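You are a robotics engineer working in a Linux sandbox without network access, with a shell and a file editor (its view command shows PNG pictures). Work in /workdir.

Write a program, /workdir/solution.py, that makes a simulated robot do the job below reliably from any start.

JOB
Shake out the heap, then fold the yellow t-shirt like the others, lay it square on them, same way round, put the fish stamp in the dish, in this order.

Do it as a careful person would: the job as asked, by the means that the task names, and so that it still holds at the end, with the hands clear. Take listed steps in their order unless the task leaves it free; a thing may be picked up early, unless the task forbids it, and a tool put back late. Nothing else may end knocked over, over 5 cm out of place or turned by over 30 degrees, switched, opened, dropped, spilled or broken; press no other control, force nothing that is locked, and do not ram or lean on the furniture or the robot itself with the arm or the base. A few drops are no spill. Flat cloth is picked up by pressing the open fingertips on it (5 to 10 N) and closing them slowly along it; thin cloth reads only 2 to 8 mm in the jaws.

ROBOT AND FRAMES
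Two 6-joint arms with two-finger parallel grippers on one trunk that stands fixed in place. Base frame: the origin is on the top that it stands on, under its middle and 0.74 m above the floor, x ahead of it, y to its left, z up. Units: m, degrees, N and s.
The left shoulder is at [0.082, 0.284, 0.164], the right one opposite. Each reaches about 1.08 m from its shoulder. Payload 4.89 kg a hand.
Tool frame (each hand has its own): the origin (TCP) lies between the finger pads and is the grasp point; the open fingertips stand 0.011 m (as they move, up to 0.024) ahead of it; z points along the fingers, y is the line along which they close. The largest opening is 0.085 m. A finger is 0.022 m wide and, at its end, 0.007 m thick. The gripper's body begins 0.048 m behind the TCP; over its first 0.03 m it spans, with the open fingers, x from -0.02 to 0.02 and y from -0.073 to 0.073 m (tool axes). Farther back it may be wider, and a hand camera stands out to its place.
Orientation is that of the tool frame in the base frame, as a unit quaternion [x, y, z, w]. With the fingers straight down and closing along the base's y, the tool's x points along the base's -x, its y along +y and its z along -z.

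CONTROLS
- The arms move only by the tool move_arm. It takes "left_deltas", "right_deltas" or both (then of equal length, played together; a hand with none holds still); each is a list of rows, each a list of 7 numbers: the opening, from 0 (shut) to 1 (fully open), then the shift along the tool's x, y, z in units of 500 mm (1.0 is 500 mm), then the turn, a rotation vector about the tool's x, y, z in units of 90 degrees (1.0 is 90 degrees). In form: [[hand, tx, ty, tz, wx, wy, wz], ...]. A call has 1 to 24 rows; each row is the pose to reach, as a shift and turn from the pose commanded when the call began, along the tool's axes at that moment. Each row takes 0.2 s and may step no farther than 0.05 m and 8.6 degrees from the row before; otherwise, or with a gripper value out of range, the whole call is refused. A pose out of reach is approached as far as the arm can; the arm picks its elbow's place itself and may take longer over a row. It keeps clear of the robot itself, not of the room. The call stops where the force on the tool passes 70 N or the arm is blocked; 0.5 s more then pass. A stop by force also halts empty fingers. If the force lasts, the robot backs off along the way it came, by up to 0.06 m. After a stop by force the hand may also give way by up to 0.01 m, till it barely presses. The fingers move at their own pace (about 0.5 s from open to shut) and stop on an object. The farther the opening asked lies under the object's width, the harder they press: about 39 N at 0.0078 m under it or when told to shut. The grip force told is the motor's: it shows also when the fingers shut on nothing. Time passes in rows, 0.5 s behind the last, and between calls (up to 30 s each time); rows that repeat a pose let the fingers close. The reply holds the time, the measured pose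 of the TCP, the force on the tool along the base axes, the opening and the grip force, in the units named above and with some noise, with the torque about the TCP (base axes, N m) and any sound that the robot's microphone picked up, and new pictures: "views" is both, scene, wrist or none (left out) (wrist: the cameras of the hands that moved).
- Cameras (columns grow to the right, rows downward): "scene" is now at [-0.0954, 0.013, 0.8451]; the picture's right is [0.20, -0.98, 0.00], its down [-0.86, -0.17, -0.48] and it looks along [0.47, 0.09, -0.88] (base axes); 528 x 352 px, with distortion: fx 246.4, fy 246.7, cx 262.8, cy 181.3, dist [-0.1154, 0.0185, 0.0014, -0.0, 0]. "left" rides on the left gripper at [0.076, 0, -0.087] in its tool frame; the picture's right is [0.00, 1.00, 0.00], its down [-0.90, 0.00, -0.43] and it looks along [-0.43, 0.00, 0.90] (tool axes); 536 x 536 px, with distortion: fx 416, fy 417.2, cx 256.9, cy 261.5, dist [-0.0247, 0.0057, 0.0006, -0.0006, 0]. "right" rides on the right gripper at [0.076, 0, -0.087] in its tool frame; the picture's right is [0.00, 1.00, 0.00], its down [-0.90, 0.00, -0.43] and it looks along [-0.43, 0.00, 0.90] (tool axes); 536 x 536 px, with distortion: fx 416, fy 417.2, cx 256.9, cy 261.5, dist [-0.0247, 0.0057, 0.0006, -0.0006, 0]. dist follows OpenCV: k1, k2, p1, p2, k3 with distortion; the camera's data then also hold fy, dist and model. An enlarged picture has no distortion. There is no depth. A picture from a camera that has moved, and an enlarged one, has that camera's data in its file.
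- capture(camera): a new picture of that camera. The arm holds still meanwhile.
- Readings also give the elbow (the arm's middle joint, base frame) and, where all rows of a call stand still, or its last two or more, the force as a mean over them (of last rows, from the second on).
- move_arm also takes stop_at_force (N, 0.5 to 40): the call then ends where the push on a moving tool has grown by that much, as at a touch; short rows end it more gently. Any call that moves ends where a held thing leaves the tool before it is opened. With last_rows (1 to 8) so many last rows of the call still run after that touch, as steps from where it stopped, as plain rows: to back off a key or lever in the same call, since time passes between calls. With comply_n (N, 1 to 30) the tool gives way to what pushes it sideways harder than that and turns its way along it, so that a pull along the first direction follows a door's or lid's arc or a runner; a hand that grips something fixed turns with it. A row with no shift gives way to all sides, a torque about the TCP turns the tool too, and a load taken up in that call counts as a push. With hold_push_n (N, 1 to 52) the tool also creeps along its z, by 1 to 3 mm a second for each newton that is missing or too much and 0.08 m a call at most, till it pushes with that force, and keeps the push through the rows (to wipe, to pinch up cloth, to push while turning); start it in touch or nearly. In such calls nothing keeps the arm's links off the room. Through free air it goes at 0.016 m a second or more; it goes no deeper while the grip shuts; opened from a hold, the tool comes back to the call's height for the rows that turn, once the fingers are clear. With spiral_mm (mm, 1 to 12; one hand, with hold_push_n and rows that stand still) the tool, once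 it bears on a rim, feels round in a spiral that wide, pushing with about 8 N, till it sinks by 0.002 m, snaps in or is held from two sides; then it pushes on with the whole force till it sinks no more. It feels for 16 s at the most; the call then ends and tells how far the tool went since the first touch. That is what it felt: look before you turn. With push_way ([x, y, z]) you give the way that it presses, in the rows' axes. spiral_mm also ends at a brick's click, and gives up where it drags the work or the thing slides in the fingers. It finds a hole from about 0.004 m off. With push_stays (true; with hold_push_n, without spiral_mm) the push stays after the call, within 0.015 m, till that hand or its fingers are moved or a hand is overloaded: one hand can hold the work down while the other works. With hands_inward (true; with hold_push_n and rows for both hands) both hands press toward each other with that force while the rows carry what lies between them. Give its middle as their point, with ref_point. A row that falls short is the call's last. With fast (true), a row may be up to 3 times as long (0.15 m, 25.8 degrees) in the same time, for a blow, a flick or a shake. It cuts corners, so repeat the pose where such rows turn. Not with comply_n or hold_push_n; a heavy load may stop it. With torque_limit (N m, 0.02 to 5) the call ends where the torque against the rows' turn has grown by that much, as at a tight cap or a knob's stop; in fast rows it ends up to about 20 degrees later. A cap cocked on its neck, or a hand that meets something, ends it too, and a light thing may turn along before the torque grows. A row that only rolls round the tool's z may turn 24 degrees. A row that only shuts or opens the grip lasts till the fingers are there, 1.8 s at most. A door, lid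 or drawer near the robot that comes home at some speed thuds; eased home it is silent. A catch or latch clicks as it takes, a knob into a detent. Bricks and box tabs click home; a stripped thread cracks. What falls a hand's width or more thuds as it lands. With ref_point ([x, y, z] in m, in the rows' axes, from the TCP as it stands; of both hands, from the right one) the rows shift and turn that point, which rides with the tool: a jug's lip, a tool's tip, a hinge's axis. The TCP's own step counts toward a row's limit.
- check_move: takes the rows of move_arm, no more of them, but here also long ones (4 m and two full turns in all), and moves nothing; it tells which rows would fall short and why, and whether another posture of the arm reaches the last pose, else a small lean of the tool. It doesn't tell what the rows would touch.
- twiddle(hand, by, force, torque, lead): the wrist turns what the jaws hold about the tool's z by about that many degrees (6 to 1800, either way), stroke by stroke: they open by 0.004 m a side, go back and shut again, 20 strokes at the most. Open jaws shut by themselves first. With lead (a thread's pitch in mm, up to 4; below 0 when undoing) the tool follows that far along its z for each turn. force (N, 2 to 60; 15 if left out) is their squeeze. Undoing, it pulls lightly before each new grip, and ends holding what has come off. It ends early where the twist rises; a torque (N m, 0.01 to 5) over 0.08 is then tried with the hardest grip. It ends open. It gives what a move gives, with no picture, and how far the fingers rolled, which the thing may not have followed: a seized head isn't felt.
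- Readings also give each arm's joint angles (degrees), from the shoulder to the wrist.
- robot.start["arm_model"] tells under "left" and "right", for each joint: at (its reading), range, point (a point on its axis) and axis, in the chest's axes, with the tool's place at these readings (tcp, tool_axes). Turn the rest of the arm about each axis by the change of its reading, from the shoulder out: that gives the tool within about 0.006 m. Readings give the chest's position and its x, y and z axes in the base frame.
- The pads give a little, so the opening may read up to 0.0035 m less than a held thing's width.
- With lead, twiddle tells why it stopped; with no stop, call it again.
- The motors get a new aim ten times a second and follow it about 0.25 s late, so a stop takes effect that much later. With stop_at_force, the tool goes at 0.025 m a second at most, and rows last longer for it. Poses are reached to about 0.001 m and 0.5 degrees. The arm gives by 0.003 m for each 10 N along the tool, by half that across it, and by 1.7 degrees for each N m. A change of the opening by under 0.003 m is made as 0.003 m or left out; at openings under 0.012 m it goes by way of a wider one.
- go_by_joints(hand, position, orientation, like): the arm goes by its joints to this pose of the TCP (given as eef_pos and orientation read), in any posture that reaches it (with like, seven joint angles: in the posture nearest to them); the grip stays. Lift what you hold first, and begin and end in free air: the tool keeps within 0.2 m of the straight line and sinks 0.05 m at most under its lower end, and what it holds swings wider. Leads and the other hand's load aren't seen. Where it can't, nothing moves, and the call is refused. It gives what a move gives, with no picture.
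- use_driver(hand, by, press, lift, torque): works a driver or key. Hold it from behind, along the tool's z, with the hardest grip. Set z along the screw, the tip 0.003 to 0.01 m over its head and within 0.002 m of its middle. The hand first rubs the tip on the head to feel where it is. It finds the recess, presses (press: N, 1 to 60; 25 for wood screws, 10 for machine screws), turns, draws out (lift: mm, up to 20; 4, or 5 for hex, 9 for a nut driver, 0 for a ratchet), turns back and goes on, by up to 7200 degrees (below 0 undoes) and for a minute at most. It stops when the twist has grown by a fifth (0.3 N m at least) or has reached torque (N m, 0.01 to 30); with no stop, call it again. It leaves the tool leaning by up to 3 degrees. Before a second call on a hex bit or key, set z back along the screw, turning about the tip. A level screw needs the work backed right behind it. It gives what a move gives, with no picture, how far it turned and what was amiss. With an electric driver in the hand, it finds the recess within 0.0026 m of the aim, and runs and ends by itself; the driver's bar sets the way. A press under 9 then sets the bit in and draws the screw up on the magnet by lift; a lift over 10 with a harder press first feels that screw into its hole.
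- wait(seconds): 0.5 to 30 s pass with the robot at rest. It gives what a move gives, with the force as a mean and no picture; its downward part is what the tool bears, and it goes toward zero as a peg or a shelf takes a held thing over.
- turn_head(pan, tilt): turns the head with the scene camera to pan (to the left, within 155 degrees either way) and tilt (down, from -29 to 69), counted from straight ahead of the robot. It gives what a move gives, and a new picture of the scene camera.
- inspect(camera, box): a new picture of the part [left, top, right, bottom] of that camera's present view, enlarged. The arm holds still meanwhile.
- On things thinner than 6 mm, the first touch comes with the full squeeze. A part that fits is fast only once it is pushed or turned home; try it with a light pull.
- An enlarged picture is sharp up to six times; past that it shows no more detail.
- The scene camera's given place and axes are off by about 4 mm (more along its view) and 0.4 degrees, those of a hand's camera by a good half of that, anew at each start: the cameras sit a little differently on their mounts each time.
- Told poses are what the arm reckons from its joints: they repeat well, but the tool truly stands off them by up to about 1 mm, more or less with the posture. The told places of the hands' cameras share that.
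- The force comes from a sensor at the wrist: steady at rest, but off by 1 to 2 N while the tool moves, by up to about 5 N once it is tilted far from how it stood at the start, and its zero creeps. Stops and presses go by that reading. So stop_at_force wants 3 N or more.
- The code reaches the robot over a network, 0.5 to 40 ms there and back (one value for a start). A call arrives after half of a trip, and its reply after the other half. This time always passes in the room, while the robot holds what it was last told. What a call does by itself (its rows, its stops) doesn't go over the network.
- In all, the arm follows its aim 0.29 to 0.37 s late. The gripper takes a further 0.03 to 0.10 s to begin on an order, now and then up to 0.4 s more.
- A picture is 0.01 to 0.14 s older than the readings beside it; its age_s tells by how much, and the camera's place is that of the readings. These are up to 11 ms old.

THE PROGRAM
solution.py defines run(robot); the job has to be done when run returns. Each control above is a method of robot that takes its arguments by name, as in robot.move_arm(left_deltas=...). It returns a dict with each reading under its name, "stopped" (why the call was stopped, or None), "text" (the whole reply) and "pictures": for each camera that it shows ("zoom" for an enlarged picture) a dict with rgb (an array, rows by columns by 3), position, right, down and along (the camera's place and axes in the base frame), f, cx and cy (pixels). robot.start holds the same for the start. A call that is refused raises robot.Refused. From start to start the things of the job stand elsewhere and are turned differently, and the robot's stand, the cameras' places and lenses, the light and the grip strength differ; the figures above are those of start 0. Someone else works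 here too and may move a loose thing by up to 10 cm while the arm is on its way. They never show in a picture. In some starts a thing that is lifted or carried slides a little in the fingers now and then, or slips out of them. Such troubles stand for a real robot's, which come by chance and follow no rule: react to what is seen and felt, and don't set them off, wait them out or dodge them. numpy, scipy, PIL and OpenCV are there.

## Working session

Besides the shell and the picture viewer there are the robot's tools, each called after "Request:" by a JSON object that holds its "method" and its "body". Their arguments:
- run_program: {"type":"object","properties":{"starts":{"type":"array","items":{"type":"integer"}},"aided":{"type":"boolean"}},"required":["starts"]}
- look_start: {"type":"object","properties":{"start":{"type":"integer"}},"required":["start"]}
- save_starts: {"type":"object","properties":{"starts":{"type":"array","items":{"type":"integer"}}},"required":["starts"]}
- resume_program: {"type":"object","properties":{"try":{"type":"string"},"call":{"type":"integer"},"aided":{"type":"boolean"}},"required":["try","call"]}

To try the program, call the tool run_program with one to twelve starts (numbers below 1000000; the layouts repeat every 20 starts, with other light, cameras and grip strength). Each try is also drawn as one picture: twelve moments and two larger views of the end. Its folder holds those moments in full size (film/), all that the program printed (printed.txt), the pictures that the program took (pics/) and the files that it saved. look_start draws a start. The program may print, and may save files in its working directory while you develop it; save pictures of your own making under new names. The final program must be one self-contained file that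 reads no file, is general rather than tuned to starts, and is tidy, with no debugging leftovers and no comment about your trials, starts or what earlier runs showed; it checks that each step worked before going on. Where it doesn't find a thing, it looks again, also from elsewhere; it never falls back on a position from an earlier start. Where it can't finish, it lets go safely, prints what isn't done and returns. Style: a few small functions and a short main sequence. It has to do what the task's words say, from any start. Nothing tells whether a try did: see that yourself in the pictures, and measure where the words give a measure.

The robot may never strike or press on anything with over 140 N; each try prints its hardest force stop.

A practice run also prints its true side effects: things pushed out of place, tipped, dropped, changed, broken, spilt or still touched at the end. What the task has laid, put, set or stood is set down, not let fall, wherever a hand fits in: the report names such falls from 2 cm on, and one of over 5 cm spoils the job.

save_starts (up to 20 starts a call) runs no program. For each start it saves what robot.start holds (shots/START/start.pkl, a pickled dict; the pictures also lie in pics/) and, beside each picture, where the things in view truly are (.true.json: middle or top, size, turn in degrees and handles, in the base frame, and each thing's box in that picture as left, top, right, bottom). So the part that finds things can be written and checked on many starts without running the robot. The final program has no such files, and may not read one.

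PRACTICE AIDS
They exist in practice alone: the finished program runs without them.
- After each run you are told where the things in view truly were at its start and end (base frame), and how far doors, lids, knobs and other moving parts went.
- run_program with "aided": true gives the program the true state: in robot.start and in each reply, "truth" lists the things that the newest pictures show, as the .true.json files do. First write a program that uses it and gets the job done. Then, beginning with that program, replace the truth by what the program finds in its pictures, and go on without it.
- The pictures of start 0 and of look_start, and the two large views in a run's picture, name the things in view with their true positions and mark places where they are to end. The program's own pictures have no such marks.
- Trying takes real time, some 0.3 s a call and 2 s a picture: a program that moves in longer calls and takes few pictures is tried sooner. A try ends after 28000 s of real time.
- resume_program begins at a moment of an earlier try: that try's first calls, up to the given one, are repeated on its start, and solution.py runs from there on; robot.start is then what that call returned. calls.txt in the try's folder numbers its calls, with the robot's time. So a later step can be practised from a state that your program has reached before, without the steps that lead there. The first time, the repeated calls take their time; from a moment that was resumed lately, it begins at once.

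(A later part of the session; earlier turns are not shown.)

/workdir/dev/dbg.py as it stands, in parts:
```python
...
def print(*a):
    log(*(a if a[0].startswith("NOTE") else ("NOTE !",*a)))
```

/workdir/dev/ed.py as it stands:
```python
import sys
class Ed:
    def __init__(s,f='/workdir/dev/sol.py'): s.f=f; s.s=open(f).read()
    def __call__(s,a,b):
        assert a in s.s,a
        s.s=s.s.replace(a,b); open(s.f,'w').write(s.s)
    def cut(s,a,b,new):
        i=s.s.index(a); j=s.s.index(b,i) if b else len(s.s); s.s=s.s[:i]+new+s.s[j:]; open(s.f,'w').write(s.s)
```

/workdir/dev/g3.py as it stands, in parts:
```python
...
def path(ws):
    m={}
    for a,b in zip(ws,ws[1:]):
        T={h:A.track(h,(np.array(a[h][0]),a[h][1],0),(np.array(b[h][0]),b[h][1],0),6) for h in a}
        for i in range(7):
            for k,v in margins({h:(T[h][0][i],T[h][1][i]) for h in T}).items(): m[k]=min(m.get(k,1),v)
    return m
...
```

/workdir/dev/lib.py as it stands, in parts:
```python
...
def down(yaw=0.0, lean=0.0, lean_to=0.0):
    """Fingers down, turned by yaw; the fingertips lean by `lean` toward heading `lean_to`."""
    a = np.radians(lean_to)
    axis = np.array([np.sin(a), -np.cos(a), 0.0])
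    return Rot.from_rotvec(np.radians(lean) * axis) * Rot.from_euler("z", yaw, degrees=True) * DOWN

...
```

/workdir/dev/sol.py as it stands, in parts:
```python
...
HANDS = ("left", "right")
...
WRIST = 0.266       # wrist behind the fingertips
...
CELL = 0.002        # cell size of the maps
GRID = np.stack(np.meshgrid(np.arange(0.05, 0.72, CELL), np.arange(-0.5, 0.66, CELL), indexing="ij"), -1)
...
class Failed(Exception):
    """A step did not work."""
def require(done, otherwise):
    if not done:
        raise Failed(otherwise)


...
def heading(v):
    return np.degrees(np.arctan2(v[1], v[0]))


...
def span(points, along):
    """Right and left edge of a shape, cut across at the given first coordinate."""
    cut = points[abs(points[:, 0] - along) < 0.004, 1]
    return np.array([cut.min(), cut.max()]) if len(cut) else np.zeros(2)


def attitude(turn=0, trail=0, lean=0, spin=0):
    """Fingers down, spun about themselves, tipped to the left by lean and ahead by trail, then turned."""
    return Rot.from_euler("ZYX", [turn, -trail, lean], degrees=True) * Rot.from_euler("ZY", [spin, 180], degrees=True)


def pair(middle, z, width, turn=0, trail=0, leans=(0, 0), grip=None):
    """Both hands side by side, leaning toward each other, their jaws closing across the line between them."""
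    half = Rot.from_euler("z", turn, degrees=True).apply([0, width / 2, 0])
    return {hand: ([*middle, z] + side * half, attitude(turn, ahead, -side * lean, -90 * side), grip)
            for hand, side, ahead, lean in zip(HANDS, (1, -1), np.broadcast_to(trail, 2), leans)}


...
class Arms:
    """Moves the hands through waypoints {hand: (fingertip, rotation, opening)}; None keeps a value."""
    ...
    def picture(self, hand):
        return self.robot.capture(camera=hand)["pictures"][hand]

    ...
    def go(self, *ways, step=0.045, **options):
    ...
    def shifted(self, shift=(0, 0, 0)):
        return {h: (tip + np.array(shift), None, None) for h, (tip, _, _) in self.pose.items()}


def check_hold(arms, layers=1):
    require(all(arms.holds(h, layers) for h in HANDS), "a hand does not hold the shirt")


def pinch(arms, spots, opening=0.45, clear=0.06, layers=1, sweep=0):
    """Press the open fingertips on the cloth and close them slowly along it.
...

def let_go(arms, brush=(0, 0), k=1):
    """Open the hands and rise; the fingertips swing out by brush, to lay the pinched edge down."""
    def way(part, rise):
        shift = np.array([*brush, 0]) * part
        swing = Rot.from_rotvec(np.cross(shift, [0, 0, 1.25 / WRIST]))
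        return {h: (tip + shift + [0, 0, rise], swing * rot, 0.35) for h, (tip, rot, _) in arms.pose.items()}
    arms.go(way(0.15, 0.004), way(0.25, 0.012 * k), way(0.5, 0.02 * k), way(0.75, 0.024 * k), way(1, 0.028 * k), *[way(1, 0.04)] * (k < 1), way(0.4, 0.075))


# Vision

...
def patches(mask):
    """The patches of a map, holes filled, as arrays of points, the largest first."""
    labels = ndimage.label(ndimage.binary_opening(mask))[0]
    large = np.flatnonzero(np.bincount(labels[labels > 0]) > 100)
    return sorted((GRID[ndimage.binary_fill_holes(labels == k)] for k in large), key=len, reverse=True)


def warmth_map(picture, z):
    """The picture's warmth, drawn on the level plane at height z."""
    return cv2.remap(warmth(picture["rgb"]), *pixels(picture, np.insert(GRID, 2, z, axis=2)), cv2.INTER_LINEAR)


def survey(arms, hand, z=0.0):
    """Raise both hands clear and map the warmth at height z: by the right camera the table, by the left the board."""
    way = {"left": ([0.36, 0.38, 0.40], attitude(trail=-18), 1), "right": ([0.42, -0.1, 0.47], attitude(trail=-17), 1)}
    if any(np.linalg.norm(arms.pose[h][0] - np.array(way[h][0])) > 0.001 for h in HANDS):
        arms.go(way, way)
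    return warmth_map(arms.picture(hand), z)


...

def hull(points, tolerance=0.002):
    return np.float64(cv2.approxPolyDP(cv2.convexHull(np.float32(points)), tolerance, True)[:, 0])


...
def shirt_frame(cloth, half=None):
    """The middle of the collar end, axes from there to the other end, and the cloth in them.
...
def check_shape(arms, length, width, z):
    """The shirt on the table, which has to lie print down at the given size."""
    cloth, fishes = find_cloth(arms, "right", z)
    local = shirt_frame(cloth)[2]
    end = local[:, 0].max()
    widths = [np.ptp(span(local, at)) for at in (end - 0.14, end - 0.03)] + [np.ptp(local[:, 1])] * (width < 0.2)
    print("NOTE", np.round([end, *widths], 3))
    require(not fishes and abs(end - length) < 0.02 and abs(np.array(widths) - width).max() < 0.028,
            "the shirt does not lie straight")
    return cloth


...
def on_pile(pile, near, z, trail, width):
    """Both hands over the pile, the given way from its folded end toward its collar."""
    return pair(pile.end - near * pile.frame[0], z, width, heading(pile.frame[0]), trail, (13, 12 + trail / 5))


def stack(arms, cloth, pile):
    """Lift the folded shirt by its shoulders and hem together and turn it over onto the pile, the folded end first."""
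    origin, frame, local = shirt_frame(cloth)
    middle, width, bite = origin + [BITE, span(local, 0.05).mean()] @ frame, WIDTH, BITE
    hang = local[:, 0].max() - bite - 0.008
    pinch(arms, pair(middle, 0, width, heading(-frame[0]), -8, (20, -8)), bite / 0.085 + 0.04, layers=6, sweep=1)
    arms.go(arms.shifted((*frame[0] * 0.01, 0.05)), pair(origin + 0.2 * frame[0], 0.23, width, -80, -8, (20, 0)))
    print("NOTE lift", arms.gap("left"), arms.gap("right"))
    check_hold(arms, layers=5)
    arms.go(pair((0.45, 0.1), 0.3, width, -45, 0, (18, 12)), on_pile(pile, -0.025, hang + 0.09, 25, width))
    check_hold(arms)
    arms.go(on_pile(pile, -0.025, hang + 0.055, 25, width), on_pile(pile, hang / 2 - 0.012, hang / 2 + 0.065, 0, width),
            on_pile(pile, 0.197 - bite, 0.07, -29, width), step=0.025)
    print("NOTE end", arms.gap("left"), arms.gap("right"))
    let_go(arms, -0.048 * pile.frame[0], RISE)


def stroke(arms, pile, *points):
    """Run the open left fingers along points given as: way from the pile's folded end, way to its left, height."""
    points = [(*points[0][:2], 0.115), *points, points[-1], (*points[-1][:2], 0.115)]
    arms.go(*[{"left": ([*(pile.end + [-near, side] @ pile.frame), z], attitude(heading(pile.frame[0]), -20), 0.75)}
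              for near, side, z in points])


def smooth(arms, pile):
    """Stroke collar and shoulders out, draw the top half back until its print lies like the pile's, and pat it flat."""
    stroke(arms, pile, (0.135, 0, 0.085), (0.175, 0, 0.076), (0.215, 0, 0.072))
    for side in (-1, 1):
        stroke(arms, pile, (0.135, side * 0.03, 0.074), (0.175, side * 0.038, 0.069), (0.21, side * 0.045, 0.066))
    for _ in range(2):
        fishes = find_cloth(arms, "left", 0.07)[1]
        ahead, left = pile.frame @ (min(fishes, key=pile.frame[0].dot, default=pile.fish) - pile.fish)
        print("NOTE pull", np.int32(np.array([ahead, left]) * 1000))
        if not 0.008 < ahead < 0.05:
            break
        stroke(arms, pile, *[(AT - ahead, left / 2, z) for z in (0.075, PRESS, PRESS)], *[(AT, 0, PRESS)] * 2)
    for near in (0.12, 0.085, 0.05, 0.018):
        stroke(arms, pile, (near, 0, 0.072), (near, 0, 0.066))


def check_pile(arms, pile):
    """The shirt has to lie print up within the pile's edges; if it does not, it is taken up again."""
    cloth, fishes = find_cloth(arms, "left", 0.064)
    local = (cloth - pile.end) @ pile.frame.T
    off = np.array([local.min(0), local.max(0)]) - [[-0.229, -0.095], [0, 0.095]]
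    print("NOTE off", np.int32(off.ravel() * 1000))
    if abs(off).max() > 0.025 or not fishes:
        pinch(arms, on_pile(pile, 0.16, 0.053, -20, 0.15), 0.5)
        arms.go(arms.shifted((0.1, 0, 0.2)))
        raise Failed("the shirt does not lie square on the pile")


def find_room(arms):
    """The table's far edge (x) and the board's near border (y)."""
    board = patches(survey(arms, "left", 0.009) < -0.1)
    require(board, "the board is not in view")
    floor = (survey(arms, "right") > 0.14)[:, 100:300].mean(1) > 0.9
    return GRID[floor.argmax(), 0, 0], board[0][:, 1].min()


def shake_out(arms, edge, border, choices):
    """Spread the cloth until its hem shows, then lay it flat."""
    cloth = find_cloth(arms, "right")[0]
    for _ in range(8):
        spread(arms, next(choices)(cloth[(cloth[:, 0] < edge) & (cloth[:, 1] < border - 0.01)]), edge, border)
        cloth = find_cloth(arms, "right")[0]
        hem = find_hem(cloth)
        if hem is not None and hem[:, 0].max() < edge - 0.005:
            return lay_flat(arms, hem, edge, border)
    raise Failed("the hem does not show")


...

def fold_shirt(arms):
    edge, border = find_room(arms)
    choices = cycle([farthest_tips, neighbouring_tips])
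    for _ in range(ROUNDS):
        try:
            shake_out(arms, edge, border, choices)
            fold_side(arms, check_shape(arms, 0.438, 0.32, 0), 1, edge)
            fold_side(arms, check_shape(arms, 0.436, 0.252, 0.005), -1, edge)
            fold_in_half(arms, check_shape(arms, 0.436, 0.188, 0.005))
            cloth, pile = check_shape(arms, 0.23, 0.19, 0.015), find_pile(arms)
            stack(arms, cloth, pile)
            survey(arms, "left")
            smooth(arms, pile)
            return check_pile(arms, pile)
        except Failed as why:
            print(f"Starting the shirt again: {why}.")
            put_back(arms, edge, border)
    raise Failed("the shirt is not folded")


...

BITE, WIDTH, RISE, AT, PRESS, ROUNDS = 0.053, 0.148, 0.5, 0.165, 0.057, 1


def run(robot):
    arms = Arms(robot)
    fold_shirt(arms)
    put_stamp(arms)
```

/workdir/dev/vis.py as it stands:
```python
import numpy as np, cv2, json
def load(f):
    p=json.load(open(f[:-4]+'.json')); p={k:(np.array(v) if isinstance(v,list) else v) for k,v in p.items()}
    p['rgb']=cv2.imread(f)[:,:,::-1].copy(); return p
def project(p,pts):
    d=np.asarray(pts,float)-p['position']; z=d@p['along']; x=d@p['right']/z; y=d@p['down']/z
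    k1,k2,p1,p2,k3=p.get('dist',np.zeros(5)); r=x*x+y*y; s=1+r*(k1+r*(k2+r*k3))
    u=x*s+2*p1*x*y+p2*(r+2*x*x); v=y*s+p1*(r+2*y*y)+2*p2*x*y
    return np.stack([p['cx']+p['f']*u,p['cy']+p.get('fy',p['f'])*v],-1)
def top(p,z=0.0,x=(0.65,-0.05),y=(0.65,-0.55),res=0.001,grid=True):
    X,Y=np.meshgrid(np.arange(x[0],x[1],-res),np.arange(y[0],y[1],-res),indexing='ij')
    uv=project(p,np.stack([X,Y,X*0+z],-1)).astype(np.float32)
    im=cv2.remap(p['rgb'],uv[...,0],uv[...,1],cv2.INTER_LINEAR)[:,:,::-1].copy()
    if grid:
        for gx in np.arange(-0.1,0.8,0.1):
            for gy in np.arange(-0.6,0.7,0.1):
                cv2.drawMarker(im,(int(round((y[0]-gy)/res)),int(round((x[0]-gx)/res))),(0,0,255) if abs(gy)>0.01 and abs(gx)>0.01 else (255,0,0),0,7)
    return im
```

```bash
cd /workdir; cat dev/show.py dev/w4.py dev/b1.py dev/lg.py; python3 dev/lg.py 028; python3 dev/b1.py 028; python3 dev/w4.py 028; ls runs/028_start0; tail -30 runs/028_start0/printed.txt
```

```text
"""show.py RUN 'r2,r3,l-1' cols width [starts]"""
from vis import *; from mos import mosaic; import glob,sys,re
ims=[]
for d in sorted(glob.glob(f'/workdir/runs/{sys.argv[1]}*'),key=lambda d:(d[14:17],int(re.search(r'start(\d+)',d)[1]))):
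    k=re.search(r'start(\d+)',d)[1]
    if len(sys.argv)>5 and k not in sys.argv[5].split(','): continue
    for w in sys.argv[2].split(','):
        fs=[f for f in sorted(glob.glob(d+'/pics/*_'+{'r':'right','l':'left','z':'zoom','s':'scene'}[w[0].lower()]+'.png')) if '/000_' not in f]
        try: fs=eval('fs[%s]'%w[1:])
        except IndexError: continue
        for f in ([fs] if isinstance(fs,str) else fs):
            im=top(load(f),x=(0.66,0.12),y=(0.2,-0.38),res=0.001) if w[0]=='r' else top(load(f),z=0.06,x=(0.54,0.18),y=(0.62,0.233),res=0.000667) if w[0]=='l' else cv2.imread(f)
            cv2.putText(im,k+':'+f.split('/')[-1][:3],(5,30),0,1,(255,0,0),2); ims.append(im)
mosaic(ims,'/workdir/pics/m.png',int(sys.argv[3]),int(sys.argv[4]))
import glob,re,sys,numpy as np
for f in sorted(glob.glob(f'/workdir/runs/{sys.argv[1]}*/log.txt'),key=lambda f:int(re.search(r'start(\d+)',f)[1])):
    out=[]
    for l in open(f):
        m=re.search(r'TRUE (\[\[.*?\]\]) (\[.*?\]) (\S+) (\S+)',l)
        if not m or '|' not in l: continue
        n=l.split()[1]; c=np.array(eval(m[1])); k=np.array(eval(m[2]))
        if n in('fold_in_half/fold_over','fold_in_half/fold_over/let_go'): out.append(f"{n[-4:]} {np.int32((c[:2,1]-k[1])*1000)}")
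        if n=='stack/let_go': out.append(f"pile {np.int32((c[:2,0]-k[0])*1000)} z{k[2]}")
        last=f"top {m[4]} neck {k[2]}"
    print(f.split('/')[-2][9:],*out,last)
import glob,re,sys,numpy as np
A=[]
for f in sorted(glob.glob(f'/workdir/runs/{sys.argv[1]}*/log.txt'),key=lambda f:int(re.search(r'start(\d+)',f)[1])):
    L=[l for l in open(f) if l.startswith('BOX')]
    if not L: continue
    c,p=eval(L[-1][4:]); (m,yaw)=max(p,key=lambda p:p[0][2]); a=np.radians(yaw-90); F=np.array([[np.cos(a),np.sin(a)],[-np.sin(a),np.cos(a)]])
    l=(np.array(c)[:,:2]-m[:2])@F.T; l=np.array(sorted(l,key=lambda v:(v[0]>0,v[1]>0))); d=l-np.sign(l)*[0.1145,0.0945]; A.append(d)
    print(f.split('/')[-2][9:].ljust(3),*np.int32(d*1000))
print('near-right near-left far-right far-left'); print(np.round(np.mean(A,0)*1000).ravel(),np.round(np.std(A,0)*1000).ravel())
import sys,re,glob
for f in sorted(glob.glob(f'/workdir/runs/{sys.argv[1]}*/log.txt'),key=lambda f:(f[14:17],int(re.search(r'start(\d+)',f)[1]))):
    print('##',f.split('/')[-2],end=' '); txt=open(f).read(); body,_,exc=txt.partition('!! EXC')
    for l in body.split('\n'):
        if l.startswith(('VAR','NOTE')): print(l.replace("'",""),end='; '); continue
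        g=re.findall(r' g([\d.]+)/(\d+)',l)
        if g and l.split()[1].endswith('pinch') and float(g[0][0])<20: print(l.split()[0],l.split()[1].split('/')[-2],'/'.join(x[0] for x in g),end='; ')
        if '!!' in l and 'as was asked' not in l: print(l.split()[0],l.split()[1],l[l.index('!!'):][:230],end='; ')
    print(re.findall(r' r(\d+)',body)[-1:],exc.strip().split('\n')[-1][:200])
## 028_start0 VAR 0 {PRESS: 0.057, AT: 0.165}; 6 spread 6.5/3.2; 7 spread 5.6/3.2; 8 spread 4.3/3.2; 19 lay_flat 2.3/2.0; NOTE [0.44  0.32  0.322]; 30 fold_over 2.0/2.3; NOTE [0.436 0.254 0.252]; 36 fold_over 2.9/2.3; NOTE [0.435 0.186 0.182 0.199]; 43 fold_over 4.3/2.9; 44 fold_over 4.3/2.9; 45 fold_over 2.9/2.9; NOTE [0.224 0.194 0.192 0.195]; 52 stack 8.5/6.5; NOTE lift 0.0076 0.0056; NOTE end 0.0072 0.0052; NOTE pull [16 -2]; NOTE pull [ 7 -1]; NOTE off [10 -6 10  0]; ['1540'] 
## 028_start1 VAR 1 {PRESS: 0.062, AT: 0.165}; 6 spread 7.1/3.7; 7 spread 4.8/3.7; 8 spread 3.7/3.7; 19 lay_flat 2.3/6.0; 20 lay_flat 2.3/3.2; 21 lay_flat 2.3/2.3; NOTE [0.444 0.322 0.32 ]; 32 fold_over 2.3/6.9; 33 fold_over 2.3/3.2; 34 fold_over 2.3/2.8; NOTE [0.439 0.256 0.25 ]; 40 fold_over 2.1/5.5; 41 fold_over 2.1/3.7; 42 fold_over 2.1/2.1; NOTE [0.438 0.188 0.182 0.204]; 48 fold_over 3.2/6.4; 49 fold_over 3.2/4.8; 50 fold_over 3.2/3.7; NOTE [0.228 0.199 0.193 0.201]; 58 stack 9.2/7.1; NOTE lift 0.008 0.0064; NOTE end 0.008 0.0064; NOTE pull [14  4]; NOTE pull [13  5]; NOTE off [10 -1 13 11]; ['1701'] 
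## 028_start2 VAR 2 {PRESS: 0.057, AT: 0.185}; 6 spread 2.9/6.4; 7 spread 2.9/5.6; 8 spread 2.9/4.0; 19 lay_flat 1.9/1.9; NOTE [0.438 0.316 0.308]; 31 fold_over 2.4/8.3; 32 fold_over 2.4/3.5; 33 fold_over 2.4/3.5; NOTE [0.435 0.258 0.252]; 39 fold_over 2.4/2.4; NOTE [0.434 0.194 0.188 0.2  ]; 45 fold_over 2.9/3.5; 46 fold_over 2.9/3.5; 47 fold_over 2.9/3.5; NOTE [0.228 0.195 0.193 0.2  ]; 54 stack 8.8/7.2; NOTE lift 0.0077 0.0064; NOTE end 0.0067 0.0061; NOTE pull [17  0]; NOTE pull [9 2]; NOTE off [ 9 -2 13  9]; ['1514'] 
## 028_start4 VAR 4 {PRESS: 0.057, AT: 0.165}; 6 spread 6.7/2.9; 7 spread 5.8/2.9; 8 spread 4.5/2.9; 18 lay_flat 1.6/1.9; NOTE [0.438 0.316 0.316]; 29 fold_over 2.9/2.6; NOTE [0.437 0.25  0.244]; 35 fold_over 2.6/2.6; NOTE [0.436 0.186 0.176 0.192]; 41 fold_over 5.1/5.1; 42 fold_over 3.5/5.1; 43 fold_over 3.5/4.8; NOTE [0.221 0.188 0.186 0.19 ]; 50 stack 7.7/7.0; NOTE lift 0.007 0.0064; NOTE end 0.0067 0.0061; NOTE pull [22 11]; NOTE pull [9 9]; NOTE off [ 9  5  8 11]; ['1540'] 
## 028_start5 VAR 5 {PRESS: 0.062, AT: 0.165}; 6 spread 3.2/2.4; 17 lay_flat 3.2/4.1; 18 lay_flat 3.2/4.1; 19 lay_flat 2.4/3.6; NOTE [0.438 0.318 0.316]; 30 fold_over 2.8/6.4; 31 fold_over 2.8/5.2; 32 fold_over 2.8/4.1; NOTE [0.437 0.248 0.242]; 38 fold_over 1.5/2.0; NOTE [0.438 0.191 0.183 0.198]; 44 fold_over 4.8/1.5; 45 fold_over 4.1/1.5; 46 fold_over 4.1/1.5; NOTE [0.23  0.189 0.189 0.195]; 53 stack 7.6/6.9; NOTE lift 0.0071 0.006; NOTE end 0.0069 0.006; NOTE pull [12  2]; NOTE pull [8 1]; NOTE off [ 7 -4 13 -2]; ['1575'] 
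## 028_start7 VAR 7 {PRESS: 0.062, AT: 0.185}; 6 spread 5.6/6.4; 7 spread 3.5/3.5; 8 spread 3.5/3.5; 19 lay_flat 8.3/1.9; 20 lay_flat 3.2/1.9; 21 lay_flat 3.2/1.9; NOTE [0.439 0.314 0.312]; 33 fold_over 5.1/1.9; 34 fold_over 4.0/1.9; 35 fold_over 2.4/1.9; NOTE [0.439 0.254 0.252]; 41 fold_over 2.9/6.7; 42 fold_over 2.9/1.9; 43 fold_over 2.9/1.9; NOTE [0.435 0.192 0.186 0.204]; 49 fold_over 6.4/6.7; 50 fold_over 4.8/4.8; 51 fold_over 3.5/3.5; NOTE [0.222 0.198 0.2   0.204]; 58 stack 8.8/9.1; NOTE lift 0.0072 0.0077; NOTE end 0.0072 0.0072; NOTE pull [17 -6]; NOTE pull [16 -6]; NOTE off [14 -9  8  5]; ['1692'] 
## 028_start8 VAR 8 {PRESS: 0.057, AT: 0.165}; 6 spread 7.5/3.2; 7 spread 6.1/3.2; 8 spread 4.9/3.2; 19 lay_flat 2.3/2.3; NOTE [0.438 0.322 0.322]; 30 fold_over 2.3/6.1; 31 fold_over 2.3/3.5; 32 fold_over 2.3/3.5; NOTE [0.435 0.254 0.25 ]; 38 fold_over 2.0/2.9; NOTE [0.439 0.186 0.18  0.188]; 44 fold_over 2.9/3.2; NOTE [0.223 0.188 0.19  0.194]; 51 stack 8.7/8.4; NOTE lift 0.0075 0.0075; NOTE end 0.0072 0.0072; NOTE pull [ 9 -9]; NOTE pull [ 7 -7]; NOTE off [ 6 -7 12  0]; ['1429'] 
## 028_start10 VAR 10 {PRESS: 0.057, AT: 0.185}; 6 spread 7.6/5.0; 7 spread 5.8/3.6; 8 spread 4.3/3.6; 19 lay_flat 2.9/2.5; NOTE [0.439 0.318 0.318]; 30 fold_over 2.5/5.8; 31 fold_over 2.5/4.0; 32 fold_over 2.5/2.9; NOTE [0.438 0.258 0.25 ]; 38 fold_over 6.8/7.6; 39 fold_over 5.0/3.6; 40 fold_over 3.6/3.6; NOTE [0.437 0.19  0.18  0.194]; 47 fold_over 7.2/7.2; 48 fold_over 5.8/5.8; 49 fold_over 4.0/3.6; NOTE [0.222 0.186 0.196 0.197]; 56 stack 9.4/8.6; NOTE lift 0.0079 0.0072; NOTE end 0.0076 0.0068; NOTE pull [11 -7]; NOTE pull [10 -6]; NOTE off [11 -2  8  0]; ['1632'] 
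## 028_start11 VAR 11 {PRESS: 0.062, AT: 0.185}; 6 spread 5.9/3.3; 7 spread 5.2/3.3; 8 spread 3.7/3.3; 19 lay_flat 2.2/1.9; NOTE [0.437 0.316 0.318]; 30 fold_over 2.2/5.9; 31 fold_over 2.2/3.7; 32 fold_over 2.2/3.7; NOTE [0.43  0.254 0.25 ]; 38 fold_over 2.2/2.2; NOTE [0.429 0.188 0.182 0.196]; 44 fold_over 4.4/3.3; 45 fold_over 4.4/3.3; 46 fold_over 4.4/3.3; NOTE [0.225 0.186 0.19  0.192]; 53 stack 8.1/8.1; NOTE lift 0.0078 0.0063; NOTE end 0.007 0.0063; NOTE pull [21  2]; NOTE pull [20  2]; NOTE off [12  0 17  7]; ['1572'] 
## 028_start12 VAR 12 {PRESS: 0.057, AT: 0.165}; 6 spread 6.1/2.5; 7 spread 5.0/2.5; 8 spread 4.0/2.5; 19 lay_flat 2.5/5.0; 20 lay_flat 2.5/3.2; 21 lay_flat 2.5/3.2; NOTE [0.438 0.318 0.318]; 32 fold_over 2.5/3.2; NOTE [0.434 0.252 0.25 ]; 38 fold_over 2.5/2.2; NOTE [0.433 0.186 0.181 0.188]; 44 fold_over 3.2/5.8; 45 fold_over 3.2/3.2; 46 fold_over 3.2/3.2; NOTE [0.22  0.183 0.187 0.189]; 53 stack 7.9/7.6; NOTE lift 0.0072 0.0068; NOTE end 0.0068 0.0047; NOTE pull [27  7]; NOTE pull [9 7]; NOTE off [ 7  2 13  6]; ['1515'] 
## 028_start13 VAR 13 {PRESS: 0.062, AT: 0.165}; 6 spread 6.1/2.9; 7 spread 3.6/2.9; 8 spread 3.6/2.9; 19 lay_flat 2.5/2.1; NOTE [0.436 0.32  0.32 ]; 30 fold_over 2.5/2.5; NOTE [0.434 0.252 0.248]; 36 fold_over 2.1/2.5; NOTE [0.434 0.186 0.18  0.193]; 42 fold_over 5.5/6.5; 43 fold_over 3.6/3.2; 44 fold_over 3.6/2.5; NOTE [0.23  0.188 0.188 0.19 ]; 51 stack 8.0/8.0; NOTE lift 0.0076 0.0076; NOTE end 0.0068 0.0072; NOTE pull [14 -5]; NOTE pull [ 7 -4]; NOTE off [10  2 13 -1]; ['1554'] 
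## 028_start15 VAR 15 {PRESS: 0.062, AT: 0.185}; 6 spread 4.0/5.2; 7 spread 4.0/3.6; 8 spread 4.0/3.2; 19 lay_flat 2.4/2.4; NOTE [0.44  0.324 0.322]; 30 fold_over 5.6/6.8; 31 fold_over 2.8/2.8; 32 fold_over 2.8/2.4; NOTE [0.441 0.252 0.244]; 38 fold_over 2.8/4.4; 39 fold_over 4.4/3.2; 40 fold_over 2.0/3.2; NOTE [0.438 0.182 0.176 0.199]; 46 fold_over 4.4/5.6; 47 fold_over 4.0/3.6; 48 fold_over 4.0/3.6; NOTE [0.226 0.19  0.186 0.193]; 55 stack 7.6/7.6; NOTE lift 0.0072 0.0068; NOTE end 0.0068 0.0068; NOTE pull [10 -1]; NOTE pull [8 0]; NOTE off [ 7 -1  7  8]; ['1616'] 
0   [35 -2] [33 -5] [0 0] [ 3 -5]
1   [48  0] [38  0] [5 2] [2 9]
2   [47  2] [35  1] [5 0] [6 0]
4   [36 10] [31 -2] [-17  17] [0 4]
5   [40  0] [31 -4] [ 8 -8] [ 11 -10]
7   [36 -6] [ 27 -10] [ -3 -14] [0 4]
8   [21  8] [38 -4] [ -5 -12] [  6 -14]
10  [31 -4] [34 -4] [ -1 -11] [ 0 -2]
11  [43  0] [34 -5] [13  4] [6 5]
12  [44  5] [ 37 -10] [9 1] [4 1]
13  [36  1] [28 -7] [-3  6] [ 1 -6]
15  [38  0] [30 -8] [-2  2] [-10   5]
near-right near-left far-right far-left
[38.  1. 33. -5.  1. -1.  3. -1.] [7. 5. 3. 4. 8. 9. 5. 7.]
0 over [32 29] pile [4 5] z0.057 top 0.084 neck 0.056
1 over [35 38] pile [18 17] z0.057 top 0.087 neck 0.053
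2 over [47 61] pile [20 -2] z0.057 top 0.084 neck 0.053
4 over [32 24] pile [-5 -9] z0.059 top 0.086 neck 0.059
5 over [31 38] pile [-13   0] z0.076 top 0.082 neck 0.052
7 over [38 42] pile [21 -6] z0.062 top 0.084 neck 0.061
8 over [37 39] pile [20 17] z0.058 top 0.083 neck 0.057
10 over [34 42] pile [9 2] z0.058 top 0.082 neck 0.057
11 over [36 47] pile [7 5] z0.058 top 0.082 neck 0.058
12 over [31 32] pile [ 3 -8] z0.066 top 0.082 neck 0.055
13 over [45 45] pile [12 15] z0.058 top 0.085 neck 0.052
15 over [35 36] pile [13 11] z0.066 top 0.084 neck 0.067
calls.txt
film
film.png
log.txt
pics
printed.txt
solution.py
```

View /workdir/pics/m.png

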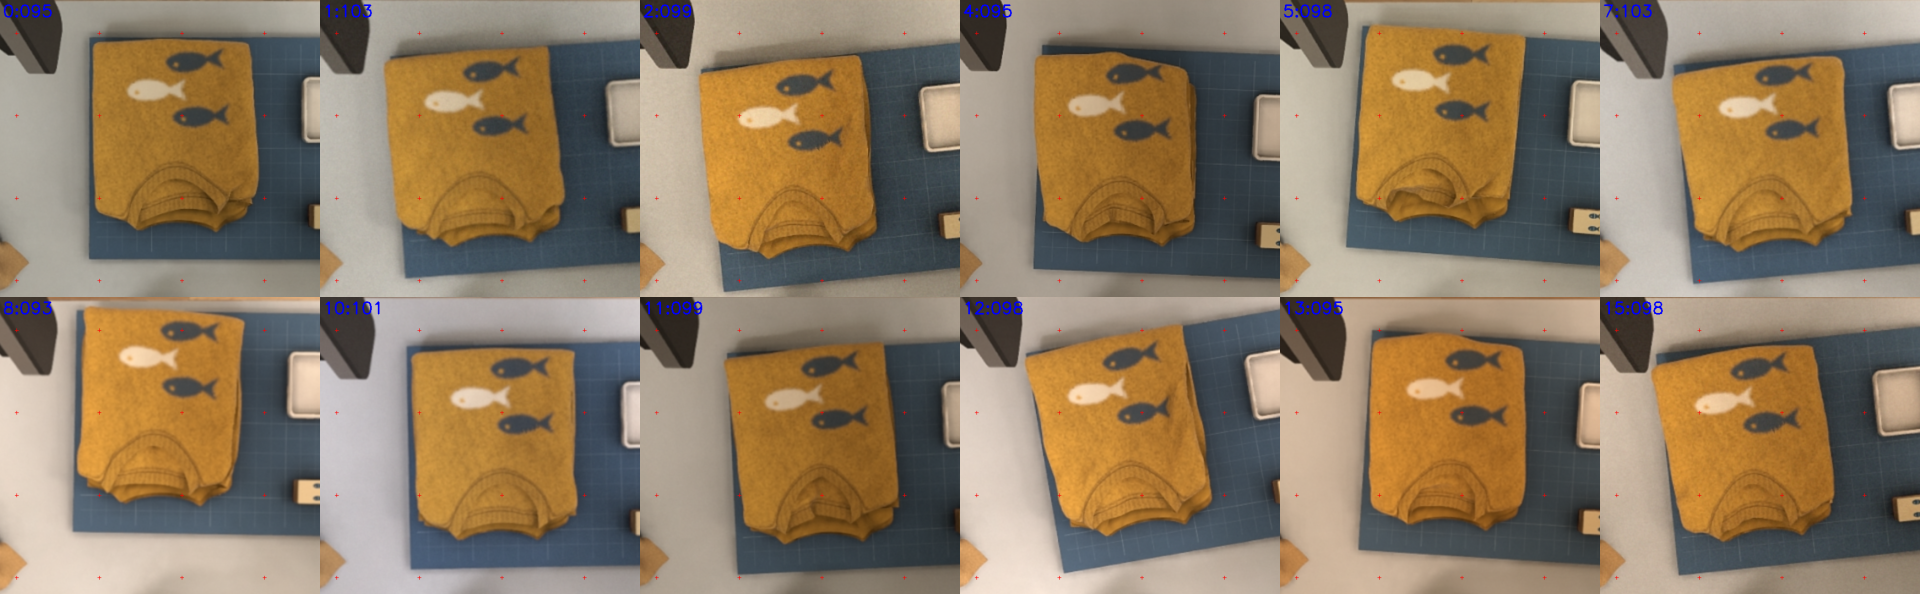

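```bash
cd /workdir/dev; cp sol.py sol_028.py; cat > /tmp/e.py <<'EOF'
from ed import *
rep=Ed()
rep.cut('def let_go(','# Vision','''def let_go(arms, brush=(0, 0), rise=0.028):
    """Open the hands and leave; while they gain rise, the fingertips swing out by brush to lay the pinched edge down."""
    def way(part, z):
        shift = np.array([*brush, 0]) * part
        swing = Rot.from_rotvec(np.cross(shift, [0, 0, 1.25 / WRIST]))
        return {h: (tip + shift + [0, 0, z], swing * rot, 0.35) for h, (tip, rot, _) in arms.pose.items()}
    arms.go(way(0.15, 0.004), way(0.25, 0.43 * rise), way(0.5, 0.71 * rise), way(0.75, 0.86 * rise), way(1, rise),
            way(1, 0.04), way(0.4, 0.075))


def stand_clear(arms, shift=(0, 0, 0)):
    """Raise both hands, so that the right camera overlooks the table and the left one the board."""
    way = {"left": (np.add([0.36, 0.38, 0.40], shift), attitude(trail=-18), 1),
           "right": (np.add([0.42, -0.1, 0.47], shift), attitude(trail=-17), 1)}
    if any(np.linalg.norm(arms.pose[h][0] - way[h][0]) > 0.001 for h in HANDS):
        arms.go(way, way)


''')
rep.cut('def survey(','def hull(','''def surveys(arms, hand, z=0.0):
    """Warmth maps at height z from that hand's camera, each from another place."""
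    for shift in ((0, 0, 0), (0.04, -0.05, 0), (0.04, 0.05, 0)):
        stand_clear(arms, shift)
        yield warmth_map(arms.picture(hand), z)


def find_room(arms):
    """The table's far edge (x) and the board's near border (y)."""
    board = next(filter(None, (patches(warm < -0.1) for warm in surveys(arms, "left", 0.009))), None)
    require(board, "the board is not in view")
    for warm in surveys(arms, "right"):
        floor = (warm > 0.14)[:, 100:300].mean(1) > 0.9
        if floor.any():
            return GRID[floor.argmax(), 0, 0], board[0][:, 1].min()
    raise Failed("the table's edge is not in view")


def find_cloth(arms, hand, z=0.0):
    """Points of the largest yellow thing in view, and the middles of the fishes printed on it."""
    for warm in surveys(arms, hand, z):
        yellow = warm > 0.42
        found = patches(yellow)
        if found and len(found[0]) * CELL ** 2 > 0.01:
            inside = np.zeros_like(yellow)
            inside[tuple(np.rint((found[0] - GRID[0, 0]) / CELL).astype(int).T)] = True
            return found[0], [fish.mean(0) for fish in patches(inside & ~yellow)]
    raise Failed("no yellow cloth is in view")


''')
i=rep.s.rindex('def find_room('); j=rep.s.index('def shake_out(')
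rep(rep.s[i:j],'')
rep('''    print("NOTE", np.round([end, *widths], 3))\n''','')
rep.cut('def stack(','def stroke(','''def stack(arms, cloth, pile, bite=0.053, width=0.148):
    """Lift the folded shirt by its shoulders and hem together and turn it over onto the pile, the folded end first."""
    origin, frame, local = shirt_frame(cloth)
    middle, hang = origin + [bite, span(local, 0.05).mean()] @ frame, local[:, 0].max() - bite - 0.008
    pinch(arms, pair(middle, 0, width, heading(-frame[0]), -8, (20, -8)), bite / 0.085 + 0.04, layers=6, sweep=1)
    arms.go(arms.shifted((*frame[0] * 0.01, 0.05)), pair(origin + 0.2 * frame[0], 0.23, width, -80, -8, (20, 0)))
    check_hold(arms, layers=5)
    arms.go(pair((0.45, 0.1), 0.3, width, -45, 0, (18, 12)), on_pile(pile, -0.025, hang + 0.09, 25, width))
    check_hold(arms)
    arms.go(on_pile(pile, -0.025, hang + 0.055, 25, width), on_pile(pile, hang / 2 - 0.012, hang / 2 + 0.065, 0, width),
            on_pile(pile, 0.202 - bite, 0.07, -30, width), step=0.025)
    let_go(arms, -0.048 * pile.frame[0], 0.014)
    stand_clear(arms)


''')
rep.cut('def smooth(','def check_pile(','''def smooth(arms, pile):
    """Stroke collar and shoulders out, draw the top half back until its print lies like the pile's, and pat it flat."""
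    stroke(arms, pile, (0.135, 0, 0.085), (0.175, 0, 0.076), (0.215, 0, 0.072))
    for _ in range(3):
        fishes = find_cloth(arms, "left", 0.07)[1]
        ahead, left = pile.frame @ (min(fishes, key=pile.frame[0].dot, default=pile.fish) - pile.fish)
        if not 0.004 < ahead < 0.06:
            break
        stroke(arms, pile, *[(0.158 - ahead, left / 2, z) for z in (0.075, 0.056, 0.056)], *[(0.17, 0, 0.056)] * 2)
    for side in (-1, 1):
        stroke(arms, pile, (0.15, side * 0.03, 0.074), (0.185, side * 0.038, 0.069), (0.22, side * 0.045, 0.066))
    for near in (0.12, 0.085, 0.05, 0.018):
        stroke(arms, pile, (near, 0, 0.072), (near, 0, 0.066))


''')
rep('''    print("NOTE off", np.int32(off.ravel() * 1000))\n''','')
rep('''            survey(arms, "left")\n''','')
rep('for _ in range(ROUNDS):','for _ in range(rounds):')
rep('def fold_shirt(arms):','def fold_shirt(arms, rounds=5):')
rep.cut('BITE, WIDTH, RISE, AT',None,'''def run(robot):
    arms = Arms(robot)
    steps = {"the shirt is not folded onto the pile": fold_shirt, "the stamp is not in the dish": put_stamp}
    for undone, step in list(steps.items()):
        try:
            step(arms)
            del steps[undone]
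        except Failed as why:
            print(f"Stopped because {why}: {' and '.join(steps)}.")
            break
    with suppress(Failed):
        stand_clear(arms)
''')
EOF
python3 - <<'EOF'
import sys; sys.path.insert(0,'/workdir/dev'); exec(open('/tmp/e.py').read())
EOF
cat d7.py; cat dry.py | head -120
```

```text
"""dry run with drawn shapes: d7.py start way [quiet]"""
import sys; sys.path.insert(0,'/workdir/dev')
from dry import *; import json,glob,traceback,cv2,sol
def shape(poly,c,ang):
    P=np.array(poly)@sol.axes([np.cos(np.radians(ang)),np.sin(np.radians(ang))])+c; m=np.zeros(sol.GRID.shape[:2],np.uint8)
    cv2.fillPoly(m,[np.int32(((P-sol.GRID[0,0])/sol.CELL)[:,::-1])],1); return sol.GRID[m>0]
SIDE=[(0,0.161),(0.245,0.161),(0.24,0.2),(0.32,0.231),(0.39,0.14),(0.43,0.053),(0.417,0)]; FOLD=[(0,0.093),(0.405,0.093),(0.43,0.053),(0.417,0)]
mir=lambda a,b:a+[(u,-v) for u,v in b[::-1]]
class D(Dry):
    def move_arm(s,**kw):
        for h in ('left','right'):
            if h+'_deltas' in kw:
                r=np.vstack([np.zeros(7),kw[h+'_deltas']]); m=3 if kw.get('fast') else 1; q=Rot.from_rotvec(r[:,4:]*90,degrees=True)
                assert np.linalg.norm(np.diff(r[:,1:4],axis=0),axis=1).max()*0.5<=0.05*m and np.degrees((q[:-1].inv()*q[1:]).magnitude()).max()<=8.6*m
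                if 'stop_at_force' in kw: kw[h+'_deltas']=[list(r[-1]*0.67)]
        return Dry.move_arm(s,**kw)
def dry(k,face):
    T=json.load(open(f'/workdir/shots/{k}/pics/000_scene.true.json'))['things']; b=[t for t in T if t['name']=='shirt board'][0]; a=np.radians(b['yaw']-90)
    F=sol.axes([np.cos(a),np.sin(a)]); border=min((b['centre'][:2]+np.array([u,-0.185])@F)[1] for u in(-.15,.15)); hem=np.array([0.348,min(border-0.03,0.12)])
    S=[shape([(0.125,0),(0,0.09),(-0.125,0),(0,-0.09)],(0.43,-0.105),-60),shape(mir(SIDE[:2],SIDE[:2]),(0.52,border-0.26),180),shape(mir(SIDE,SIDE),hem,-90),shape(mir(FOLD,SIDE),hem+[0.01,0],-90),shape(mir(FOLD,FOLD),hem,-90),
       shape(mir([(0.2,0.093)]+FOLD[1:],[(0.2,0.093)]+FOLD[1:]),hem,-90)]
    sol.find_room=lambda a:(0.57,border); sol.find_cloth=lambda *a:(sol.survey(a[0],'left'),S.pop(0) if S else 0,[0.02*F[0]])[1:]; sol.print_faces_robot=lambda *a:face
    sol.find_pile=lambda a:(sol.survey(a,'left'),sol.Pile(b['centre'][:2]+np.array([0.116,0.068])@F,F,np.zeros(2)))[1]
    sol.check_shape=lambda *a:(sol.survey(a[0],'left'),S.pop(0))[1]; sol.print=lambda *a:0; sol.check_pile=lambda a,p:sol.survey(a,"left"); sol.Arms.gap=lambda s,h:0.007; r=D(k,lambda:[]); sol.fold_shirt(sol.Arms(r)); return r
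if __name__=='__main__': dry(int(sys.argv[1]),int(sys.argv[2]))
"""Dry-run robot: kinematics only, reports the margins of every call."""
import numpy as np, pickle, sys, runpy, os, builtins
from scipy.spatial.transform import Rotation as Rot
os.chdir('/tmp')
L=runpy.run_path('/workdir/dev/lib.py'); skeleton=L['skeleton']
def un(v): return v/np.linalg.norm(v)
def pts(h,sk,pos,rot):
    sh,ue,el,w1,P,W=sk[:6]; base=np.array([0.06,0.42 if h=='left' else -0.42,0.164]); n=un(base-sh); a5=un(W-P); z=rot.apply([0,0,1]); T=lambda *v:pos+rot.apply(v)
    caps=[(base-[0,0,0.12],base+[0,0,0.02],0.06),(sh-0.02*n,sh+0.1*n,0.06),(sh,ue,0.05),(ue-0.01*n,ue+0.11*n,0.055),(el,w1,0.04),(w1-0.02*n,P,0.04),(P-0.02*a5,W,0.04),(W-0.02*z,W+0.14*z,0.04),
      (T(0,-0.04,-0.07),T(0,0.04,-0.07),0.025),(T(0,0,-0.07),T(0,0,0.01),0.014),(T(0.04,0,-0.11),T(0.08,0,-0.1),0.025)]
    t=np.linspace(0,1,12)[:,None]
    return np.vstack([a*(1-t)+b*t for a,b,r in caps]),np.repeat([c[2] for c in caps],12)
def j6(sk,rot):
    a5=un(sk[5]-sk[4]); return np.degrees(np.arccos(np.clip(-a5@rot.apply([1,0,0]),-1,1)))
def margins(pose):
    S={h:skeleton(h,*pose[h]) for h in pose}; P={h:pts(h,S[h][0],*pose[h]) for h in S}
    dist=lambda a,b:(np.linalg.norm(a[0][:,None]-b[0][None],axis=2)-a[1][:,None]-b[1][None]).min()
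    return dict(wall=min(S[h][0][1:3,0].min() for h in S)+0.15, reach=0.817-max(S[h][1] for h in S), sing=min(S[h][2] for h in S)/10,
        arms=dist(P['left'],P['right']), own=min(dist((P[h][0][:36],P[h][1][:36]),(P[h][0][60:],P[h][1][60:])) for h in S),
        mast=min((np.hypot(P[h][0][:,0],P[h][0][:,1])-P[h][1]).min()-0.035 for h in S), table=min((P[h][0][:,2]-P[h][1])[np.r_[60:96,131]].min() for h in S),
        j6=min(175-j6(S[h][0],pose[h][1]) for h in S)/500)
class Dry:
    class Refused(Exception): pass
    def __init__(s,k,truth):
        s.start=pickle.load(open(f'/workdir/shots/{k}/start.pkl','rb')); s.truth=truth; s.n=0; s.rec=[]
        s.pose={h:(np.array(s.start[h+'_eef_pos']),Rot.from_quat(s.start[h+'_orientation'])) for h in('left','right')}; s.t=0
        s.start=s.reply()
    def reply(s):
        d=dict(s.start); d['clock']=s.t; d['pictures']={**d['pictures'],'zoom':d['pictures']['scene']}; d['truth']=s.truth()
        for h,(p,r) in s.pose.items(): d[h+'_eef_pos']=list(p); d[h+'_orientation']=list(r.as_quat())
        return d
    def move_arm(s,**kw):
        p0=dict(s.pose); rows={h:kw[h+'_deltas'] for h in p0 if h+'_deltas' in kw}; ms=[]
        for i in range(len(next(iter(rows.values())))):
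            for h in rows:
                r=np.array(rows[h][i]); s.pose[h]=(p0[h][0]+p0[h][1].apply(r[1:4]*0.5),p0[h][1]*Rot.from_rotvec(r[4:]*90,degrees=True))
            ms.append(margins(s.pose)); s.rec.append((s.n+1,dict(s.pose))); s.t+=0.2
        s.t+=0.7; s.n+=1
        f=sys._getframe(); 
        while f.f_code.co_name in('move_arm','play','go','move','f'): f=f.f_back
        builtins.print(s.n,f.f_code.co_name,f.f_lineno,f't{s.t:.0f}',' '.join(f"{k} {min(m[k] for m in ms):.3f}@{np.argmin([m[k] for m in ms])}" for k in ms[0] if min(m[k] for m in ms)<0.035))
        return s.reply()
    def __getattr__(s,k): return lambda **kw: s.reply()
```

```bash
cd /workdir; cat dev/vis.py | head -40; ls runs/026_start0/pics | tail -12; grep -n "stamp" runs/026_start*/log.txt | grep -i "NOTE"; tail -22 runs/026_start0/log.txt | cut -c1-200
```

```text
import numpy as np, cv2, json
def load(f):
    p=json.load(open(f[:-4]+'.json')); p={k:(np.array(v) if isinstance(v,list) else v) for k,v in p.items()}
    p['rgb']=cv2.imread(f)[:,:,::-1].copy(); return p
def project(p,pts):
    d=np.asarray(pts,float)-p['position']; z=d@p['along']; x=d@p['right']/z; y=d@p['down']/z
    k1,k2,p1,p2,k3=p.get('dist',np.zeros(5)); r=x*x+y*y; s=1+r*(k1+r*(k2+r*k3))
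    u=x*s+2*p1*x*y+p2*(r+2*x*x); v=y*s+p1*(r+2*y*y)+2*p2*x*y
    return np.stack([p['cx']+p['f']*u,p['cy']+p.get('fy',p['f'])*v],-1)
def top(p,z=0.0,x=(0.65,-0.05),y=(0.65,-0.55),res=0.001,grid=True):
    X,Y=np.meshgrid(np.arange(x[0],x[1],-res),np.arange(y[0],y[1],-res),indexing='ij')
    uv=project(p,np.stack([X,Y,X*0+z],-1)).astype(np.float32)
    im=cv2.remap(p['rgb'],uv[...,0],uv[...,1],cv2.INTER_LINEAR)[:,:,::-1].copy()
    if grid:
        for gx in np.arange(-0.1,0.8,0.1):
            for gy in np.arange(-0.6,0.7,0.1):
                cv2.drawMarker(im,(int(round((y[0]-gy)/res)),int(round((x[0]-gx)/res))),(0,0,255) if abs(gy)>0.01 and abs(gx)>0.01 else (255,0,0),0,7)
    return im
108_left.json
108_left.png
110_left.json
110_left.png
112_left.json
112_left.png
116_left.json
116_left.png
118_left.json
118_left.png
128_left.json
128_left.png
runs/026_start0/log.txt:96:NOTE ! Trying the stamp again: the stamp has been moved.
82 check_pile/find_cloth/survey  t200.7 r1548 |[0.3693, 0.3806, 0.4239] F[0.8, 0.0, -0.6] g85.1/0 |[0.4278, -0.1002, 0.4932] F[0.4, 0.7, 0.0] g85.1/0 TRUE [[0.287, 0.361, 0.067], [0.278, 0.441, 0.064]
83 check_pile/find_cloth/survey capture tNone r1550 TRUE [[0.287, 0.361, 0.067], [0.278, 0.441, 0.064], [0.376, 0.395, 0.067], [0.356, 0.426, 0.063]] [0.273, 0.408, 0.059] 0.26 0.089
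NOTE off [ 10 -14 -10 -11]
84 put_stamp/find_stamp_and_dish  t202.7 r1551 |[0.3792, 0.2003, 0.2934] F[1.0, -0.7, -0.2] g85.1/0 |[0.4279, -0.1003, 0.4932] F[0.1, 0.5, 0.1] g85.1/0 TRUE [[0.287, 0.361, 0.067], [0.278, 0.441, 0.06
85 put_stamp/find_stamp_and_dish capture tNone r1552 TRUE [[0.287, 0.361, 0.067], [0.278, 0.441, 0.064], [0.376, 0.395, 0.067], [0.356, 0.426, 0.063]] [0.273, 0.408, 0.059] 0.26 0.089
86 put_stamp/move_stamp  t206.3 r1556 |[0.2762, 0.1974, 0.101] F[-0.7, 0.8, -0.4] g50.4/0 |[0.4279, -0.1003, 0.4932] F[0.3, 0.6, 0.2] g85.1/0 TRUE [[0.287, 0.361, 0.067], [0.278, 0.441, 0.064], [0.376
87 put_stamp/move_stamp capture tNone r1558 TRUE [[0.287, 0.361, 0.067], [0.278, 0.441, 0.064], [0.376, 0.395, 0.067], [0.356, 0.426, 0.063]] [0.273, 0.408, 0.059] 0.26 0.089
NOTE ! Trying the stamp again: the stamp has been moved.
88 put_stamp  t207.9 r1559 |[0.2764, 0.1968, 0.1611] F[-0.5, 0.7, -1.3] g61.2/0 |[0.4279, -0.1002, 0.4932] F[0.2, 0.5, 0.2] g85.1/0 TRUE [[0.287, 0.361, 0.067], [0.278, 0.441, 0.064], [0.376, 0.395, 0
89 put_stamp/find_stamp_and_dish  t211.4 r1562 |[0.3796, 0.2009, 0.294] F[0.2, -0.6, -0.4] g84.8/0 |[0.4279, -0.1002, 0.4932] F[0.2, 0.7, 0.1] g85.1/0 TRUE [[0.287, 0.361, 0.067], [0.278, 0.441, 0.064
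90 put_stamp/find_stamp_and_dish capture tNone r1563 TRUE [[0.287, 0.361, 0.067], [0.278, 0.441, 0.064], [0.376, 0.395, 0.067], [0.356, 0.426, 0.063]] [0.273, 0.408, 0.059] 0.26 0.089
91 put_stamp/move_stamp  t215.3 r1567 |[0.3391, 0.2356, 0.1015] F[-0.6, 0.6, -0.6] g50.0/0 |[0.4279, -0.1003, 0.4932] F[0.2, 0.8, 0.1] g85.1/0 TRUE [[0.287, 0.361, 0.067], [0.278, 0.441, 0.064], [0.37
92 put_stamp/move_stamp capture tNone r1568 TRUE [[0.287, 0.361, 0.067], [0.278, 0.441, 0.064], [0.376, 0.395, 0.067], [0.356, 0.426, 0.063]] [0.273, 0.408, 0.059] 0.26 0.089
93 put_stamp/move_stamp  t216.5 r1569 |[0.3394, 0.2393, 0.0742] F[-0.5, 0.3, -0.8] g50.0/0 |[0.4278, -0.1002, 0.4932] F[0.2, 0.9, 0.1] g85.1/0 TRUE [[0.287, 0.361, 0.067], [0.278, 0.441, 0.064], [0.37
94 put_stamp/move_stamp  t218.6 r1571 |[0.3396, 0.2391, 0.0412] F[-1.0, 1.6, 1.9] g50.0/0 |[0.4278, -0.1003, 0.4932] F[0.2, 0.6, 0.1] g85.1/0 TRUE [[0.287, 0.361, 0.067], [0.278, 0.441, 0.064], [0.376
95 put_stamp/move_stamp  t219.7 r1574 |[0.3397, 0.2389, 0.0412] F[1.0, -0.7, 2.0] g30.1/39 |[0.4279, -0.1002, 0.4932] F[0.2, 0.5, 0.0] g85.1/0 TRUE [[0.287, 0.361, 0.067], [0.278, 0.441, 0.064], [0.37
96 put_stamp/move_stamp  t223.6 r1579 |[0.4284, 0.2091, 0.0698] F[0.6, -1.4, -0.4] g30.1/39 |[0.4279, -0.1002, 0.4932] F[0.2, 0.8, 0.1] g85.1/0 TRUE [[0.287, 0.361, 0.067], [0.278, 0.441, 0.064], [0.3
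97 put_stamp/move_stamp  t226.2 r1583 |[0.4287, 0.2093, 0.045] F[1.1, -0.6, 1.7] g30.1/39 |[0.4279, -0.1002, 0.4932] F[0.2, 0.6, 0.1] g85.1/0 TRUE [[0.287, 0.361, 0.067], [0.278, 0.441, 0.064], [0.376
98 put_stamp/move_stamp  t227.3 r1584 |[0.4287, 0.2093, 0.045] F[1.3, -0.8, 0.5] g38.9/0 |[0.4279, -0.1002, 0.4932] F[0.4, 0.8, 0.0] g85.1/0 TRUE [[0.287, 0.361, 0.067], [0.278, 0.441, 0.064], [0.376,
99 put_stamp/move_stamp  t228.4 r1585 |[0.4276, 0.2081, 0.1199] F[1.4, -1.3, -0.2] g38.9/0 |[0.4279, -0.1002, 0.4931] F[0.3, 0.8, 0.0] g85.1/0 TRUE [[0.287, 0.361, 0.067], [0.278, 0.441, 0.064], [0.37
100 put_stamp/find_stamp_and_dish  t230.2 r1586 |[0.3785, 0.2006, 0.2924] F[0.9, -1.0, -0.3] g85.1/0 |[0.4278, -0.1001, 0.4931] F[0.4, 0.7, 0.3] g85.1/0 TRUE [[0.287, 0.361, 0.067], [0.278, 0.441, 0.0
101 put_stamp/find_stamp_and_dish capture tNone r1587 TRUE [[0.287, 0.361, 0.067], [0.278, 0.441, 0.064], [0.376, 0.395, 0.067], [0.356, 0.426, 0.063]] [0.273, 0.408, 0.059] 0.26 0.089
```

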